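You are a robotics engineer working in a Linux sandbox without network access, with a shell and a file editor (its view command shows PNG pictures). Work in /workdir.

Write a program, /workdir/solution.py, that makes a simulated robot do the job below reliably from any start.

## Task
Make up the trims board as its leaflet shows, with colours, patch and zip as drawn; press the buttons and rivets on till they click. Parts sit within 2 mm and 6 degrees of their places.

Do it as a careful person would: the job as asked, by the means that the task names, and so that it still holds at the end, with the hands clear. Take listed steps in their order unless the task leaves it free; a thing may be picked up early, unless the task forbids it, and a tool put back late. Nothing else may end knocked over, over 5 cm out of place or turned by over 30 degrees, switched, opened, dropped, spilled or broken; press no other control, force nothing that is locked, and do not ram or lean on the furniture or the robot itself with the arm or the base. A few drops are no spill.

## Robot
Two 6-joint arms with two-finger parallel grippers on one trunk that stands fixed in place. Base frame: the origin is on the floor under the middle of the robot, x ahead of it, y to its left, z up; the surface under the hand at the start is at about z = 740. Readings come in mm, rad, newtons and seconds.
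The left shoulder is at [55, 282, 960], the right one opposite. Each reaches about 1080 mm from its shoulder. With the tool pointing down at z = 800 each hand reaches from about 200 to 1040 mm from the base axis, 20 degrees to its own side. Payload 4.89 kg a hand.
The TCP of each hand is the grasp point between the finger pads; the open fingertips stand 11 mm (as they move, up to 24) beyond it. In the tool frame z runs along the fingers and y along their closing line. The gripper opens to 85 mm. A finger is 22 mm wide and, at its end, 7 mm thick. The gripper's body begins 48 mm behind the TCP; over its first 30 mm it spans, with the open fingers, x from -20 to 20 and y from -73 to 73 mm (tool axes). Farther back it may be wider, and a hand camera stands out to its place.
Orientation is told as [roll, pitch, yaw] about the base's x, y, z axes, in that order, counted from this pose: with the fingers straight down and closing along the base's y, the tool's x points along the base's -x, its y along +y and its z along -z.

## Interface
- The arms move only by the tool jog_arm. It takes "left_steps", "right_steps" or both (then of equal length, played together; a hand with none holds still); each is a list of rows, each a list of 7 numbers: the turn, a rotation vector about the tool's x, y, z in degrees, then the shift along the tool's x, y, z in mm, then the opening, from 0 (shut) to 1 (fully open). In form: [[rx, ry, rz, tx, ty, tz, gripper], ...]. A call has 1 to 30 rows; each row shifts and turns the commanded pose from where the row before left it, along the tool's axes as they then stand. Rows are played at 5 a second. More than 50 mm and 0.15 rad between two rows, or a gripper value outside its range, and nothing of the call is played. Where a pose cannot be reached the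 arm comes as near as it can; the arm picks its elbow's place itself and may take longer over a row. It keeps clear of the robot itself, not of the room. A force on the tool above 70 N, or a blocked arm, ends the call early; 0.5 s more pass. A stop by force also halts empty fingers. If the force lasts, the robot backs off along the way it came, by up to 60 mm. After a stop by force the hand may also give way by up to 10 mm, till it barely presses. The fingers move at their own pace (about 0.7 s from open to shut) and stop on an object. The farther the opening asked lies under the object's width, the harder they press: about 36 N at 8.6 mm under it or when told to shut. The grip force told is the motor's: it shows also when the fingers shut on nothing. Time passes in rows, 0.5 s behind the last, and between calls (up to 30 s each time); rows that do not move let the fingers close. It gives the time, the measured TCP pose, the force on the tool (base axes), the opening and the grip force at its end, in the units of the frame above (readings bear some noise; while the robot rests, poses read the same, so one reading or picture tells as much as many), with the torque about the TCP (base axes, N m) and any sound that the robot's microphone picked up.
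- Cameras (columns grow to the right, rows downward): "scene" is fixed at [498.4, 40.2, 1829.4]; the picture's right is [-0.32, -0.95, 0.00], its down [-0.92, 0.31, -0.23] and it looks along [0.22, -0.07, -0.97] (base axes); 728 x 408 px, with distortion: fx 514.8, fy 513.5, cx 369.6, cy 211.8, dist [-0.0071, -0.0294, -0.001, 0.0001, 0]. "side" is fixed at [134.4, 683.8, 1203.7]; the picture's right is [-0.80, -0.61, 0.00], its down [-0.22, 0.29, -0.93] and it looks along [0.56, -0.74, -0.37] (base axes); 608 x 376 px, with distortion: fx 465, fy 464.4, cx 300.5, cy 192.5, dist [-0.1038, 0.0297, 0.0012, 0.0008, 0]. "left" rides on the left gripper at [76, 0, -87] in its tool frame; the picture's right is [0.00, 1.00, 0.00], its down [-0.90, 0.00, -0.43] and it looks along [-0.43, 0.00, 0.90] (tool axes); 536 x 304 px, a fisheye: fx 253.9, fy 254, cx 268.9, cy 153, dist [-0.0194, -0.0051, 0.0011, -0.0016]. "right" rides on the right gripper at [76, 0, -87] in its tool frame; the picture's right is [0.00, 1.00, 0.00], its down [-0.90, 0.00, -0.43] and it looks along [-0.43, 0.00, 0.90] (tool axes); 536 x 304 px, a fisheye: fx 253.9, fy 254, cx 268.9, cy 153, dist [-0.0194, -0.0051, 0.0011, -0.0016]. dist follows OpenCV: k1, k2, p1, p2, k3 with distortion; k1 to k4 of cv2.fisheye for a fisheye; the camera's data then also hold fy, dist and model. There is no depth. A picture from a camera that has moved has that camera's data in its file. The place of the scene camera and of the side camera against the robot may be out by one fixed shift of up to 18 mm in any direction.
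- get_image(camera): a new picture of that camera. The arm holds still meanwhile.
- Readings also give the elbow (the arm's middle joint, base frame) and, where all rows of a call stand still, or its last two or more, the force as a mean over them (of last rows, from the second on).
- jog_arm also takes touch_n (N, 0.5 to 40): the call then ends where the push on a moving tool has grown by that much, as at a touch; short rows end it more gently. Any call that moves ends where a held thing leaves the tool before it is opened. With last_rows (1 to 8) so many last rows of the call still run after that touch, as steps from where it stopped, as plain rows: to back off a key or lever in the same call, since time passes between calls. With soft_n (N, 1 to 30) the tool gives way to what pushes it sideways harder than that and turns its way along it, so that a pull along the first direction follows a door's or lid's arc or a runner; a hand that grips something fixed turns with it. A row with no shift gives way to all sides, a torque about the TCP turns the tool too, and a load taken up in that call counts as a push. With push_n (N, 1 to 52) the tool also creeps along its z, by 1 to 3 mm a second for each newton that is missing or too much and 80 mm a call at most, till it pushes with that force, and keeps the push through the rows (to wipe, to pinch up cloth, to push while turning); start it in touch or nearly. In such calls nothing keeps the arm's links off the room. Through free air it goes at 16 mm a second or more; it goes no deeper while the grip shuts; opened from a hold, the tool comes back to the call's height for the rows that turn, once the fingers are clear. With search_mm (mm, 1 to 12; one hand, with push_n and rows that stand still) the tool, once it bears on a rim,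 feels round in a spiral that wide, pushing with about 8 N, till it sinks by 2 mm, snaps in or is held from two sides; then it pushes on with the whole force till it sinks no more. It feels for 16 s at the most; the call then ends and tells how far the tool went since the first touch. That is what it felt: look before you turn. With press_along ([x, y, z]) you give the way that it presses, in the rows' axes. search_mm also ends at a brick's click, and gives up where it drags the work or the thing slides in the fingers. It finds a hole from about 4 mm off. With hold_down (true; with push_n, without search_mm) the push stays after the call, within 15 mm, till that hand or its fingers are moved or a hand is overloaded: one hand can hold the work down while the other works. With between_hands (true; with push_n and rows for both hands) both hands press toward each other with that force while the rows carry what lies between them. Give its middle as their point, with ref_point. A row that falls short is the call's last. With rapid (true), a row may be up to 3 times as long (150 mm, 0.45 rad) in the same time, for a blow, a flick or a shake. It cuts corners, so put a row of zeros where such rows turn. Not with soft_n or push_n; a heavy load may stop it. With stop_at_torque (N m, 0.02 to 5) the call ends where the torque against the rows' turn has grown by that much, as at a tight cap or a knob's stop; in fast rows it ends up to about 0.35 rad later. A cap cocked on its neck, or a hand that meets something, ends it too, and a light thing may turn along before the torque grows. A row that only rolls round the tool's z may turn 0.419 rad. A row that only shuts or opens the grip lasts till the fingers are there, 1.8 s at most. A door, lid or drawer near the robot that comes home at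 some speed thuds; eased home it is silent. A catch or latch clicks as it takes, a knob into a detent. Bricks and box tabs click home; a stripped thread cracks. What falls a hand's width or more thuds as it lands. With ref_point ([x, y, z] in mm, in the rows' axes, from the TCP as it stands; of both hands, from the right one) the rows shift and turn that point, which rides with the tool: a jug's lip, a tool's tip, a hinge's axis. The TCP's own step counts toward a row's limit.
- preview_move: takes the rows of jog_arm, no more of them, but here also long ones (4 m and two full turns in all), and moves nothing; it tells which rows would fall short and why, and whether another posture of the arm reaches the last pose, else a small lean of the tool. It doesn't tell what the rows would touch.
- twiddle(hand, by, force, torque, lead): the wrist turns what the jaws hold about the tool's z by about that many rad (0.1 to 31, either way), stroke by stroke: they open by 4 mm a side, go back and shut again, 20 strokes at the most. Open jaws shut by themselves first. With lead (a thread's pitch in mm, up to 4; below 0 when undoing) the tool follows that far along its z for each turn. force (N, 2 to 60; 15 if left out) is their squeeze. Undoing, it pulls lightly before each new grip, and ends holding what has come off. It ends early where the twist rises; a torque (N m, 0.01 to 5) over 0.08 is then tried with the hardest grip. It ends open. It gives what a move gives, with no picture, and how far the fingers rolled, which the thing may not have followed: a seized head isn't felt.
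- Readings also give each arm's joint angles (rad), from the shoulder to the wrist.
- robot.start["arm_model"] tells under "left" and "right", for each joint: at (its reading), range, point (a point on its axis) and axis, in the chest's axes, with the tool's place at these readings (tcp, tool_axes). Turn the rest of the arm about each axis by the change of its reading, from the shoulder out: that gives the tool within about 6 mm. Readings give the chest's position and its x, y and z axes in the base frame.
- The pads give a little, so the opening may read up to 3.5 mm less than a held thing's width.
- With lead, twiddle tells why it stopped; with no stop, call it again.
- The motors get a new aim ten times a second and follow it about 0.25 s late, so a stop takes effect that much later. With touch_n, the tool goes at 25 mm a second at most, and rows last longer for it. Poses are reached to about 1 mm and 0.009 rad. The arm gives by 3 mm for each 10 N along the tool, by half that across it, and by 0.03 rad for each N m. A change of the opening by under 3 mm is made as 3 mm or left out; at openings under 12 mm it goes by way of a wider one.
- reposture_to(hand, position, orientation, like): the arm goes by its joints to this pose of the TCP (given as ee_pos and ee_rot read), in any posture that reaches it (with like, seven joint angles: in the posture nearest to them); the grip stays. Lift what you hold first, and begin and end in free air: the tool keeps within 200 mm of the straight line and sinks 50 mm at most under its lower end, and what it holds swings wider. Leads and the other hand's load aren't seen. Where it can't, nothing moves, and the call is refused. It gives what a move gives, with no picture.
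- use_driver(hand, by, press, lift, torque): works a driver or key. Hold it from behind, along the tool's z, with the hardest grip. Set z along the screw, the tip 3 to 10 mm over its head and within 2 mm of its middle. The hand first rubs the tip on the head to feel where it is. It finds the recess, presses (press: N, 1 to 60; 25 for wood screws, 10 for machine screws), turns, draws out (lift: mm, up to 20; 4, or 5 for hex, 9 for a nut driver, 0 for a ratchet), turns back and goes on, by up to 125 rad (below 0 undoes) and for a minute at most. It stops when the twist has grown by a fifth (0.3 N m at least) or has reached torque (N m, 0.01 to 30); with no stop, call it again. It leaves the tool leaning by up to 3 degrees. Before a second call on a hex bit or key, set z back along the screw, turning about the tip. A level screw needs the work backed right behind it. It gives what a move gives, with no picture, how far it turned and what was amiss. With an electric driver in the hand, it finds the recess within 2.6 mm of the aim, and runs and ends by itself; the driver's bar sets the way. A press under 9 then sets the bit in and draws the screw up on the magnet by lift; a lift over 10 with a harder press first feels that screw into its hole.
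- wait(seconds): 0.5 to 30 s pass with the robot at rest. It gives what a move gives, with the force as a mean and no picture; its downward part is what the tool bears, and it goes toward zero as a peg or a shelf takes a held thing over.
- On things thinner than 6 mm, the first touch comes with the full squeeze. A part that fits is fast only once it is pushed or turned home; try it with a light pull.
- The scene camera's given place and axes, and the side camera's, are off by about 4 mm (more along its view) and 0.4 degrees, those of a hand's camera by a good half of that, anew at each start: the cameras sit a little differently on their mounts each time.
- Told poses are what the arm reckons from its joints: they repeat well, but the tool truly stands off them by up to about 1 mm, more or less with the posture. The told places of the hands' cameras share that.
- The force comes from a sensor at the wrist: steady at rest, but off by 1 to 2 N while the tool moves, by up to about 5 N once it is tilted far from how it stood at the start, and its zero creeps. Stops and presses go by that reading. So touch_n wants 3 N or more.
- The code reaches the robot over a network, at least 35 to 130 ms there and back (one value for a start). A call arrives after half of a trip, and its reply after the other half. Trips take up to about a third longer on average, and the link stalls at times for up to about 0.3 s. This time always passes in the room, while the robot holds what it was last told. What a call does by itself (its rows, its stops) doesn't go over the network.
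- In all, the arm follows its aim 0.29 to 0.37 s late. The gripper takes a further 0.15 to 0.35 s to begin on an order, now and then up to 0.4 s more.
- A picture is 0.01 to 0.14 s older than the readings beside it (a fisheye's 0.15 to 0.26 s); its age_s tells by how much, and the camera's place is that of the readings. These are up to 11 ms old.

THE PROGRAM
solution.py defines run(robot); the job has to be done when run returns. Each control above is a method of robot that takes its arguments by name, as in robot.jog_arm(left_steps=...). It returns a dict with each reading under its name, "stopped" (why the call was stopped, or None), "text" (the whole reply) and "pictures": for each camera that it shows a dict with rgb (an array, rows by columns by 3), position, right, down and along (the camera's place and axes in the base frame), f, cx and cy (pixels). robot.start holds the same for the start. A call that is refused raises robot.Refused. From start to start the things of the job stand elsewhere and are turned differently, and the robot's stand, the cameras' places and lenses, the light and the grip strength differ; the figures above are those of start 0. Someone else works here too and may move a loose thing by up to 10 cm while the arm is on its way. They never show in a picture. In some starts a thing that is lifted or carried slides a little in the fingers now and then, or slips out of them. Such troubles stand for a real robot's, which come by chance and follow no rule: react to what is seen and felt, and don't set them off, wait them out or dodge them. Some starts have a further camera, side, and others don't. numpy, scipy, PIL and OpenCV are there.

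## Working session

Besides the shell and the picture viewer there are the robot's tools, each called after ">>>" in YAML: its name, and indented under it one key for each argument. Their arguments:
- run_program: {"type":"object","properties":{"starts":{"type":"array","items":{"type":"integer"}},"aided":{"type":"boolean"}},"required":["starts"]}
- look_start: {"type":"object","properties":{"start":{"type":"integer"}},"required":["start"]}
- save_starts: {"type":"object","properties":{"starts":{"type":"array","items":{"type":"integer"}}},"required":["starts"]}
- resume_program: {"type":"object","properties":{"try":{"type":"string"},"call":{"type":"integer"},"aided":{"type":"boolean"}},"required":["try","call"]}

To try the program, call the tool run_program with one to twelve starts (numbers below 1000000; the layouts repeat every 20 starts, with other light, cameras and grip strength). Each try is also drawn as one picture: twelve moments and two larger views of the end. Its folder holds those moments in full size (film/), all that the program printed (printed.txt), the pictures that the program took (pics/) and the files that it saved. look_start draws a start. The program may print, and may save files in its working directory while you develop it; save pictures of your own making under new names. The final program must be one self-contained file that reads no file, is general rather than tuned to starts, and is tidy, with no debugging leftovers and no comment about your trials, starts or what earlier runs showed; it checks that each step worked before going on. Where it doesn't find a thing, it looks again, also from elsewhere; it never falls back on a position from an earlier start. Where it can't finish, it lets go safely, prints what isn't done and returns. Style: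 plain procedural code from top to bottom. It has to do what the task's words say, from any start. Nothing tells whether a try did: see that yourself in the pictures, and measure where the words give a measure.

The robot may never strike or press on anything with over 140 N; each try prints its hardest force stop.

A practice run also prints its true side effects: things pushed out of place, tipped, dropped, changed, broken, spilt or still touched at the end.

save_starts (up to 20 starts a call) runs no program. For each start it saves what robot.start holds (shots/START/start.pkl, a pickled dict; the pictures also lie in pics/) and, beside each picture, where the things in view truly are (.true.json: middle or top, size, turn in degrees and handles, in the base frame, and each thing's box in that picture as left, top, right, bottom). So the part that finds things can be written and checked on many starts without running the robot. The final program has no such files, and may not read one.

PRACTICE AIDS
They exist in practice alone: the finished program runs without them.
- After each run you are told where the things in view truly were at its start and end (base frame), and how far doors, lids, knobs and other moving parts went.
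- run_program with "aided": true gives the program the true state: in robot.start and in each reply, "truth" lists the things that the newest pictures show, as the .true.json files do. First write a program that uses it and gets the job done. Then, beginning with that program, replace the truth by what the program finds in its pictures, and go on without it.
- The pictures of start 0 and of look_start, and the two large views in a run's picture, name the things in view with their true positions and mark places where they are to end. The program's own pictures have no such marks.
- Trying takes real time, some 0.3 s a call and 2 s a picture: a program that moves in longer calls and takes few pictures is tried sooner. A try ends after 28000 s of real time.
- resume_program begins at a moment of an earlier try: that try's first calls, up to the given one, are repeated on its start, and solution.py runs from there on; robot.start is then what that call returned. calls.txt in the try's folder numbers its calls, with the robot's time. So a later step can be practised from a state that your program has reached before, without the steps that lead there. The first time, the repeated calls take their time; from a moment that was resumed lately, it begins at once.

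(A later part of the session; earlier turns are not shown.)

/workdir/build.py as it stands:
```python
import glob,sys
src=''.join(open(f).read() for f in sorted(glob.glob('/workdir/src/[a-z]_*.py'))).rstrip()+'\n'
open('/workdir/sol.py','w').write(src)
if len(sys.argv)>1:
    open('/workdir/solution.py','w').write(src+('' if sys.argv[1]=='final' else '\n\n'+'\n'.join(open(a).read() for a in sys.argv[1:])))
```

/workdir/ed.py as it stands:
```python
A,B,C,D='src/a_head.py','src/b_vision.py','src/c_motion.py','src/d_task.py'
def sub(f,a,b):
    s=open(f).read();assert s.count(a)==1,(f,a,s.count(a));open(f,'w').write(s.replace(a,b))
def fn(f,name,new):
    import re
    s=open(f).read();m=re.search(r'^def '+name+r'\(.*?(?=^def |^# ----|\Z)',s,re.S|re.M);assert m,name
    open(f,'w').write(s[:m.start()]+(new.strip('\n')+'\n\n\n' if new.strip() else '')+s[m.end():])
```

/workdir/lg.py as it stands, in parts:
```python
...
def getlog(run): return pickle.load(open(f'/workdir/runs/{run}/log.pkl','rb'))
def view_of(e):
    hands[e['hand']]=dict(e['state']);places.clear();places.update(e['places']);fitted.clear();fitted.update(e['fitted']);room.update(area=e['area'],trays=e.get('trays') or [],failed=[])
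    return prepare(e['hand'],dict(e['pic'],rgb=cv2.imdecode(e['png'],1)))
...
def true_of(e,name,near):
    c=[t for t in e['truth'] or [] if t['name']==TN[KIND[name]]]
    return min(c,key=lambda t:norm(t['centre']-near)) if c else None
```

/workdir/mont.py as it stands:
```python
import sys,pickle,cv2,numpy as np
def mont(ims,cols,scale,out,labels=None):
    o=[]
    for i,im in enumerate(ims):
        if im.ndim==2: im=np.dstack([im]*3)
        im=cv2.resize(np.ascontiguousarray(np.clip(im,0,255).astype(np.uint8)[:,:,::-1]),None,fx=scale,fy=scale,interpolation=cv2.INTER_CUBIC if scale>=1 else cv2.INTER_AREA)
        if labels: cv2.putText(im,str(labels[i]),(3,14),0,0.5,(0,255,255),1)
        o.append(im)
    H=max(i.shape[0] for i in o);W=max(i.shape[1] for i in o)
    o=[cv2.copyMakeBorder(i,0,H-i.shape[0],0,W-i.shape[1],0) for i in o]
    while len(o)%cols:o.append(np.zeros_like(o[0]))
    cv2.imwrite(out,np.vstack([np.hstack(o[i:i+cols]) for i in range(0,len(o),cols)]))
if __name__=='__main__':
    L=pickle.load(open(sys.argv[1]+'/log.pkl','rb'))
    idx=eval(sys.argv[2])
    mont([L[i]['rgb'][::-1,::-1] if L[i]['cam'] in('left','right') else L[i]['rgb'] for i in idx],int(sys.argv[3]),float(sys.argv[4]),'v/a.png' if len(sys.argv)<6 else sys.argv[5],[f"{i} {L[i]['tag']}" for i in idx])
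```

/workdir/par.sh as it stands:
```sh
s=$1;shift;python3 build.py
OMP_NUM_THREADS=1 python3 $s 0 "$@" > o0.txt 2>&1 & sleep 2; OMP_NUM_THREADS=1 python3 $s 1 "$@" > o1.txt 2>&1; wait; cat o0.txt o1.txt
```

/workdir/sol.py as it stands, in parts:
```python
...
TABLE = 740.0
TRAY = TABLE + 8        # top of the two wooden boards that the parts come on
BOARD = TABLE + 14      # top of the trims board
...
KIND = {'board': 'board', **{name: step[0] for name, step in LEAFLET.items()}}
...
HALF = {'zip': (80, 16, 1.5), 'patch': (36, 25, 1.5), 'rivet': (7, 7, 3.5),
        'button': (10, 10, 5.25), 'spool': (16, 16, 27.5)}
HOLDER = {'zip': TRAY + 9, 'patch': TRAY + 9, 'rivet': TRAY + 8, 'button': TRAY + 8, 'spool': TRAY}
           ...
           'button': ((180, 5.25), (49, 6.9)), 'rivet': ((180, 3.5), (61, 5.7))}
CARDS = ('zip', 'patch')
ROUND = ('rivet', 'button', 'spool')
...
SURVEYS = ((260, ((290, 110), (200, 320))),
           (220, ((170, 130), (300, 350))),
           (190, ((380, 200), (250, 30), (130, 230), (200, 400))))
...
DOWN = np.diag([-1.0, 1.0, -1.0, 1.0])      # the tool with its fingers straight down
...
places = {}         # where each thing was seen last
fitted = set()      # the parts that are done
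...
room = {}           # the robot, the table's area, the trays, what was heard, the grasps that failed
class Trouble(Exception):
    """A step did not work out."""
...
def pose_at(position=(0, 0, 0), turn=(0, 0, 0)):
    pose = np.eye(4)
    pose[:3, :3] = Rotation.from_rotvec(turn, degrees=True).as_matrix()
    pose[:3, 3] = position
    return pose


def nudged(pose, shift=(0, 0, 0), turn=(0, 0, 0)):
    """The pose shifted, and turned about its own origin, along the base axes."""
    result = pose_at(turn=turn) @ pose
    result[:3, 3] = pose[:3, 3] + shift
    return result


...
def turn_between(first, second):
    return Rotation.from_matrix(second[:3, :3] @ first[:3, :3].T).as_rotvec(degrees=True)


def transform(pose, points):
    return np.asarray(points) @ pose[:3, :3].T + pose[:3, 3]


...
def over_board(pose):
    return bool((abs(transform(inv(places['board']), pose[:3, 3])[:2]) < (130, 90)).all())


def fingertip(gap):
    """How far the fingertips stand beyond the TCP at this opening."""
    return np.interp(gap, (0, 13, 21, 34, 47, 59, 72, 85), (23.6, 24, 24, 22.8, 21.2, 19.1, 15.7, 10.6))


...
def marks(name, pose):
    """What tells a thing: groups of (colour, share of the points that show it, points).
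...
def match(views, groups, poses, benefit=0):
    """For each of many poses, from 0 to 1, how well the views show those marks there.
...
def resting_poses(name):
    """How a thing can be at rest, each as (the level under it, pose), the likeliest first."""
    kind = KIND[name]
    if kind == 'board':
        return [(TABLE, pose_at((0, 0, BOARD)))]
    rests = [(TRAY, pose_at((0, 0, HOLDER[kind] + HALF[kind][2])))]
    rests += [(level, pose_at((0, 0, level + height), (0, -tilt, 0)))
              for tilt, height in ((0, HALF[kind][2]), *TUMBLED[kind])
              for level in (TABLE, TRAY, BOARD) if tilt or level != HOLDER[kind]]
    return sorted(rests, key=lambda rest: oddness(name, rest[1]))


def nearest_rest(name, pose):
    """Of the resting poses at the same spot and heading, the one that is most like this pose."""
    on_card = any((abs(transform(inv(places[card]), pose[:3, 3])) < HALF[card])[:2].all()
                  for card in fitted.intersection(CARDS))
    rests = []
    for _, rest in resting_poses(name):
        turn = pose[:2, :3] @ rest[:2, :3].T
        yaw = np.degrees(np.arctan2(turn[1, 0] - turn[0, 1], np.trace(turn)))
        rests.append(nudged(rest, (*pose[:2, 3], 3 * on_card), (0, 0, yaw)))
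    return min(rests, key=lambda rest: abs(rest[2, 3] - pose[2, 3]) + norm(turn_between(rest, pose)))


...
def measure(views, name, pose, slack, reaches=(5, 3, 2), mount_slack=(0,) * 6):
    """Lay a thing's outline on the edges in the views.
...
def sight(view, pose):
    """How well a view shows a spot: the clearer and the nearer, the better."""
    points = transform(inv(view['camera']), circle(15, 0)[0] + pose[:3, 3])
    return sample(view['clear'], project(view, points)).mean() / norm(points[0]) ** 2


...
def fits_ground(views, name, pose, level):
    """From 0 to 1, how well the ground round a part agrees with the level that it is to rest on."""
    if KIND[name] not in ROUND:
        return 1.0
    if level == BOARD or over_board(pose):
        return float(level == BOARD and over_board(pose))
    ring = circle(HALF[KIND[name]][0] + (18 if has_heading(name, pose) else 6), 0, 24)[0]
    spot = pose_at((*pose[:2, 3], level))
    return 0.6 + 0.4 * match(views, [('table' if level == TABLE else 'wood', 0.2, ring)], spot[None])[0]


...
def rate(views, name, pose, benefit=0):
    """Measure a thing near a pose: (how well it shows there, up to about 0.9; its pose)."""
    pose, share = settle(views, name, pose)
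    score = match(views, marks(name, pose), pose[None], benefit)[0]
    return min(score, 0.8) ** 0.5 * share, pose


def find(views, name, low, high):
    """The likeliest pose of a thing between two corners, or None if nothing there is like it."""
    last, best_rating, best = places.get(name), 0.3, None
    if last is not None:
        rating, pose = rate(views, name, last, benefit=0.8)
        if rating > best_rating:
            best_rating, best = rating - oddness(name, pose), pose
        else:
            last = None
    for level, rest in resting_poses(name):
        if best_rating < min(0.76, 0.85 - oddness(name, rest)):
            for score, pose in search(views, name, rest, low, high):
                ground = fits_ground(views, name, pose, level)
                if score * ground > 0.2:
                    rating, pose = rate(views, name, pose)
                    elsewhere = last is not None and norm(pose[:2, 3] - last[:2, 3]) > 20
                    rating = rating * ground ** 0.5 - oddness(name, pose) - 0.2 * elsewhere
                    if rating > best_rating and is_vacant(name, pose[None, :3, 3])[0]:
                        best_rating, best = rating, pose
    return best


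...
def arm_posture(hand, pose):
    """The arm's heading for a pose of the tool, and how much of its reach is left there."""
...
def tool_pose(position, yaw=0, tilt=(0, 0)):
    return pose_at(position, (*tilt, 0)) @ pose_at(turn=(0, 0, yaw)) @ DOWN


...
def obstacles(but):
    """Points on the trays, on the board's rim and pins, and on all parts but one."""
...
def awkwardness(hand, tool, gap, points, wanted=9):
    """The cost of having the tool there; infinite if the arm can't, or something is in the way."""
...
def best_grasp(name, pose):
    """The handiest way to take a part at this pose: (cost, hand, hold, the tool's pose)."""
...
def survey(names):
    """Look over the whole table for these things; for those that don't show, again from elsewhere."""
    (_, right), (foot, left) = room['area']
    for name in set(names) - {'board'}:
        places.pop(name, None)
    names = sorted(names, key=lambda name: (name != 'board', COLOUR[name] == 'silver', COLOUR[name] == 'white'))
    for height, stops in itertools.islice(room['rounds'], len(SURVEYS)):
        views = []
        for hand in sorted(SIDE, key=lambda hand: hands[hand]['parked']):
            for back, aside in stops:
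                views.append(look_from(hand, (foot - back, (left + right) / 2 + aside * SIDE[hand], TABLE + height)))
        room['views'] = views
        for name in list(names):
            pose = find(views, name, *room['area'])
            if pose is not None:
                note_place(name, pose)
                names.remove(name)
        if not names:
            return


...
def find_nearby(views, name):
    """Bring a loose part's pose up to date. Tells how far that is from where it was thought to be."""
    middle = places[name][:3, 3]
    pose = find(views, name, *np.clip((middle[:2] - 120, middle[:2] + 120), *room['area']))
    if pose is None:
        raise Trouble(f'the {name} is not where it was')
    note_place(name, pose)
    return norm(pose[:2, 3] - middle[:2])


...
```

View /workdir/v/a.png

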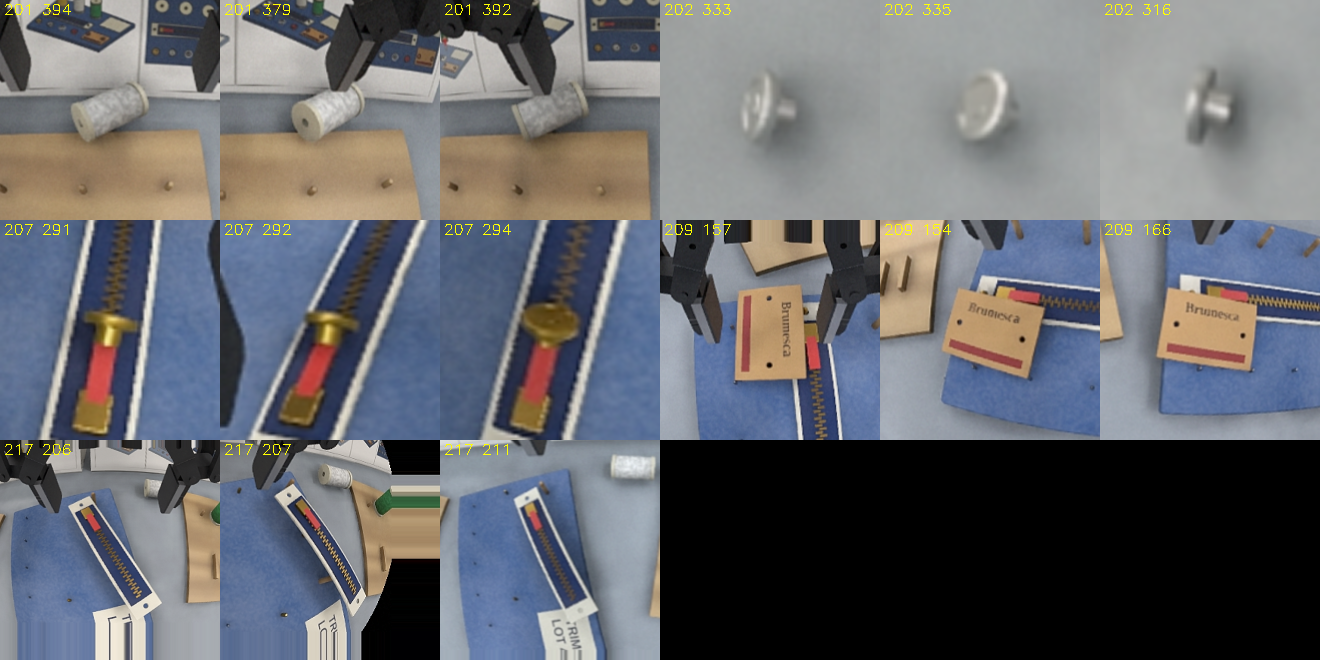

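```bash
cd /workdir && cat > t38.py <<'E'
from lg import *
def best_yaw(V,n,c,tilt):
    P=[nudged(pose_at(c,(0,-tilt,0)),turn=(0,0,y)) for y in range(0,360,15)]
    R=[measure(V,n,p,(2,2,0,0,0,8),(4,2)) for p in P];return max(R,key=lambda r:r[1])
for run,idx,n in (('202',range(157,160),'silver button'),('202',range(179,182),'silver button'),('213',range(136,139),'silver button'),('213',range(146,149),'silver button'),('201',range(184,187),'red button'),('207',range(287,295),'gold button')):
    L=getlog('029_start'+run);V=[view_of(L[i]) for i in idx[::-1]][::-1];p0=places.get(n,pose_at((648,-53,766)))
    t=min([t for t in (true_of(L[i],n,p0[:3,3]) for i in idx) if t],key=lambda t:norm(t['centre']-p0[:3,3]))
    W=sorted(V,key=lambda v:-sight(v,p0))[:3];p,sh,_=best_yaw(W,n,t['centre'],t['tilt'])
    print(run,L[idx[0]]['stack'][-2:],t['centre'],t['tilt'],'last',p0[:3,3],'%.2f'%p0[2,2],'sh %.2f'%sh,np.array([match(V,[g],p[None])[0] for g in marks(n,p)]),'rate last %.2f true %.2f'%(rate(V,n,p0,.8)[0],rate(V,n,p)[0]),transform(inv(places['board']),t['centre']))
L=getlog('029_start201');v=view_of(L[-1]);n='white spool';print(places[n].round(2),best_grasp(n,places[n])[0],arm_posture('right',tool_pose((991,-429,810))))
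E
python3 t38.py
```

```text
202 ['approach', 'close_views'] [536.0, 219.0, 747.0] 49 last [537.47 216.05 745.25] -1.00 sh 0.59 [0.86 0.93 0.61 0.96 1.  ] rate last 0.26 true 0.43 [-175.58  131.85   -7.  ]
202 ['approach', 'close_views'] [536.0, 219.0, 747.0] 49 last [536.97 216.2  745.25] -1.00 sh 0.61 [0.81 0.93 0.57 0.96 1.  ] rate last 0.28 true 0.37 [-175.48  131.88   -7.  ]
213 ['approach', 'close_views'] [483.0, 276.0, 747.0] 49 last [487.91 260.18 745.25] 1.00 sh 0.61 [0.78 0.73 0.77 0.96 1.  ] rate last 0.03 true 0.40 [-151.31  153.33   -7.  ]
213 ['approach', 'close_views'] [483.0, 276.0, 747.0] 49 last [481.25 277.94 745.25] 1.00 sh 0.53 [0.73 0.74 0.69 0.95 1.  ] rate last 0.26 true 0.37 [-151.35  153.31   -7.  ]
201 ['approach', 'close_views'] [702.0, 109.0, 750.0] 90 last [700.77 107.41 746.9 ] 0.66 sh 0.83 [1. 1. 1. 1. 1.] rate last 0.35 true 0.49 [ 198.84 -169.1    -4.  ]
207 ['fit', 'survey'] [648.0, -53.0, 766.0] 56 last [648. -53. 766.] 1.00 sh 0.77 [0.99 0.74 0.86 1.   0.75] rate last 0.23 true 0.56 [-61.14  -2.62  12.  ]
[[  -0.     -0.9     0.44  994.58]
 [   0.     -0.44   -0.9  -429.34]
 [   1.      0.      0.    755.3 ]
 [   0.      0.      0.      1.  ]] inf (np.float64(-8.815625393075994), np.float64(-20.596163572067553))
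```

```bash
cd /workdir && cat > e45.py <<'E'
from ed import *
sub(A,'''CARDS = (''','''# On the trims board a fallen part may also lie higher: on the pegs, on a card, on the buttons.
LEDGES = {'zip': (14, 27), 'patch': (14, 27), 'rivet': (3.5,), 'button': (3.5,), 'spool': (7,)}
CARDS = (''')
sub(B,'''              for level in (TABLE, TRAY, BOARD) if tilt or level != HOLDER[kind]]''',
'''              for level in (TABLE, TRAY, BOARD, *np.add(BOARD, LEDGES[kind])) if tilt or level != HOLDER[kind]]''')
fn(B,'nearest_rest','''
def has_level(name, pose, level):
    """Whether, by what is known of the board, a thing at this spot can rest on this level."""
    if KIND[name] not in ROUND:
        return True
    if KIND[name] == 'spool' or level < BOARD or not over_board(pose):
        return (level >= BOARD) == over_board(pose)
    return (level > BOARD) == any((abs(transform(inv(places[card]), pose[:3, 3])) < HALF[card])[:2].all()
                                  for card in fitted.intersection(CARDS))


def nearest_rest(name, pose):
    """Of the resting poses at the same spot and heading, the one that is most like this pose."""
    rests = []
    for level, rest in resting_poses(name):
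        if has_level(name, pose, level):
            turn = pose[:2, :3] @ rest[:2, :3].T
            yaw = np.degrees(np.arctan2(turn[1, 0] - turn[0, 1], np.trace(turn)))
            rests.append(nudged(rest, (*pose[:2, 3], 0), (0, 0, yaw)))
    return min(rests, key=lambda rest: abs(rest[2, 3] - pose[2, 3]) + norm(turn_between(rest, pose)))
''')
sub(B,'''    if KIND[name] not in ROUND:
        return 1.0
    if level == BOARD or over_board(pose):
        return float(level == BOARD and over_board(pose))
''','''    if KIND[name] not in ROUND or level >= BOARD or over_board(pose):
        return float(has_level(name, pose, level))
''')
sub(B,'''def find(views, name, low, high):
    """The likeliest pose of a thing between two corners, or None if nothing there is like it."""
    last, best_rating, best = places.get(name), 0.3, None
    if last is not None:
        rating, pose = rate(views, name, last, benefit=0.8)
        if rating > best_rating:''','''def find(views, name, low, high, least=0.3):
    """The likeliest pose of a thing between two corners, or None if nothing there is rated that high."""
    last, best_rating, best = places.get(name), least, None
    if last is not None:
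        rating, pose = rate(views, name, last, benefit=0.8)
        if rating > 0.3:''')
sub(D,'''    if pose is None:
        raise Trouble(f'the {name} is not where it was')''','''    if pose is None and len(views) > 2:
        pose = find(views, name, middle[:2] - 25, middle[:2] + 25, least=0.12)
    if pose is None:
        raise Trouble(f'the {name} is not where it was')''')
sub(D,'''    for height, stops in itertools.islice(room['rounds'], len(SURVEYS)):''','''    for least, (height, stops) in zip((0.3, 0.25, 0.18), room['rounds']):''')
sub(D,"pose = find(views, name, *room['area'])","pose = find(views, name, *room['area'], least)")
E
python3 e45.py; cat > t39.py <<'E'
from lg import *
def rep(run,n,p,t): print(run,n,None if p is None else ((p[:3,3]-t['centre']).round(1),'%.0f/%d'%(np.degrees(np.arccos(np.clip(p[2,2],-1,1))),t['tilt'])),flush=True)
if sys.argv[1]=='0':
  for run,idx,n in (('202',range(157,160),'silver button'),('202',range(179,182),'silver button'),('213',range(136,139),'silver button'),('213',range(146,149),'silver button'),('201',range(174,177),'red button'),('201',range(184,187),'red button')):
    L=getlog('029_start'+run);V=[view_of(L[i]) for i in idx[::-1]][::-1];p0=places[n]
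    t=min([t for t in (true_of(L[i],n,p0[:3,3]) for i in idx) if t],key=lambda t:norm(t['centre']-p0[:3,3]))
    try: find_nearby(V,n);rep(run,n,places[n],t)
    except Trouble: rep(run,n,None,t)
for run,n,c in ((('217','zip',(828,-22,786)),),(('207','gold button',(648,-53,766)),))[int(sys.argv[1])]:
    L=getlog('029_start'+run);G=[];last=None
    for i in range(len(L)-22,len(L)):
        if L[i]['stack'][-1]=='survey':
            z=round(L[i]['state']['pose'][2,3],-1)
            if z!=last: G.append([])
            G[-1].append(i);last=z
    for g in G[-3:]:
        V=[view_of(L[i]) for i in g];places.pop(n,None);t0=time.time()
        p=find(V,n,*room['area'],.18);rep(run,n,p,dict(centre=c,tilt=0));print(g,p is not None and rate(V,n,p)[0],time.time()-t0)
E
bash par.sh t39.py; cat > t40.py <<'E'
from lg import *
L=getlog('029_start201');v=view_of([e for e in L if e['hand']=='left'][-1]);v=view_of(L[-1]);n='white spool';P=obstacles(n);o=[]
for pose in (places[n],nudged(pose_at((991,-429,758),(0,-90,0)),turn=(0,0,-48))):
  for lean,end,off,roll,depth in itertools.product((-25,-12,0,12,25),(0,180),(12,22),(-30,-15,0,15,30),(2,)):
    hold=pose_at((3,0,fingertip(32)-depth),(0,-lean,0))@DOWN@pose_at((off,0,0),(roll,0,0))@pose_at(turn=(0,-90,0))@pose_at(turn=(end,0,0))
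    c=awkwardness('right',pose@inv(hold),41,P)
    if c<99:o.append((round(c),lean,end,off,roll))
  print(sorted(o)[:12]);o=[]
E
python3 t40.py
```

```text
202 silver button (array([ 0.7,  0.3, -0.1]), '49/49')
202 silver button (array([ 0.6,  0.2, -0.1]), '49/49')
213 silver button (array([ 0.2,  1.4, -0.1]), '49/49')
213 silver button (array([ 0.8,  1.6, -0.1]), '49/49')
201 red button (array([ 1.1, -1.8, -3.1]), '49/90')
201 red button (array([-0.1, -4.6, -4.8]), '0/90')
217 zip (array([-0.3,  0.6, -2. ]), '3/0')
[209, 210, 211, 212] 0.7714853261695904 25.348171949386597
217 zip (array([ 0.3,  0.3, -3.5]), '0/0')
[213, 214, 215, 216, 217, 218, 219, 220] 0.8012576919374247 38.551597595214844
217 zip (array([ 0.1,  0.5, -3.5]), '0/0')
[221, 222, 223, 224] 0.8326304032581034 2.346137762069702
207 gold button (array([ 0.9,  0.2, -1.6]), '49/0')
[293, 294, 295, 296, 297, 298, 299, 300] 0.4508903617852091 8.271183490753174
207 gold button (array([ 0.9, -0.2, -1.6]), '49/0')
[301, 302, 303, 304] 0.5739975471293008 3.7782812118530273
207 gold button (array([ 4.3,  0.5, -3.2]), '0/0')
[305, 306, 307, 308] 0.20928443927134746 3.5086281299591064
[(4, -25, 180, 22, -15), (27, -12, 180, 22, -30)]
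[(0, -25, 0, 22, 15), (1, -25, 0, 12, 0), (1, -25, 0, 22, -15), (1, -25, 0, 22, 0), (1, -12, 0, 22, -15), (1, -12, 0, 22, 0), (2, -25, 0, 12, -15), (2, -12, 0, 12, -15), (3, -25, 0, 22, -30), (3, 0, 0, 22, -15), (4, 0, 0, 12, -15), (5, 12, 0, 22, -15)]
```

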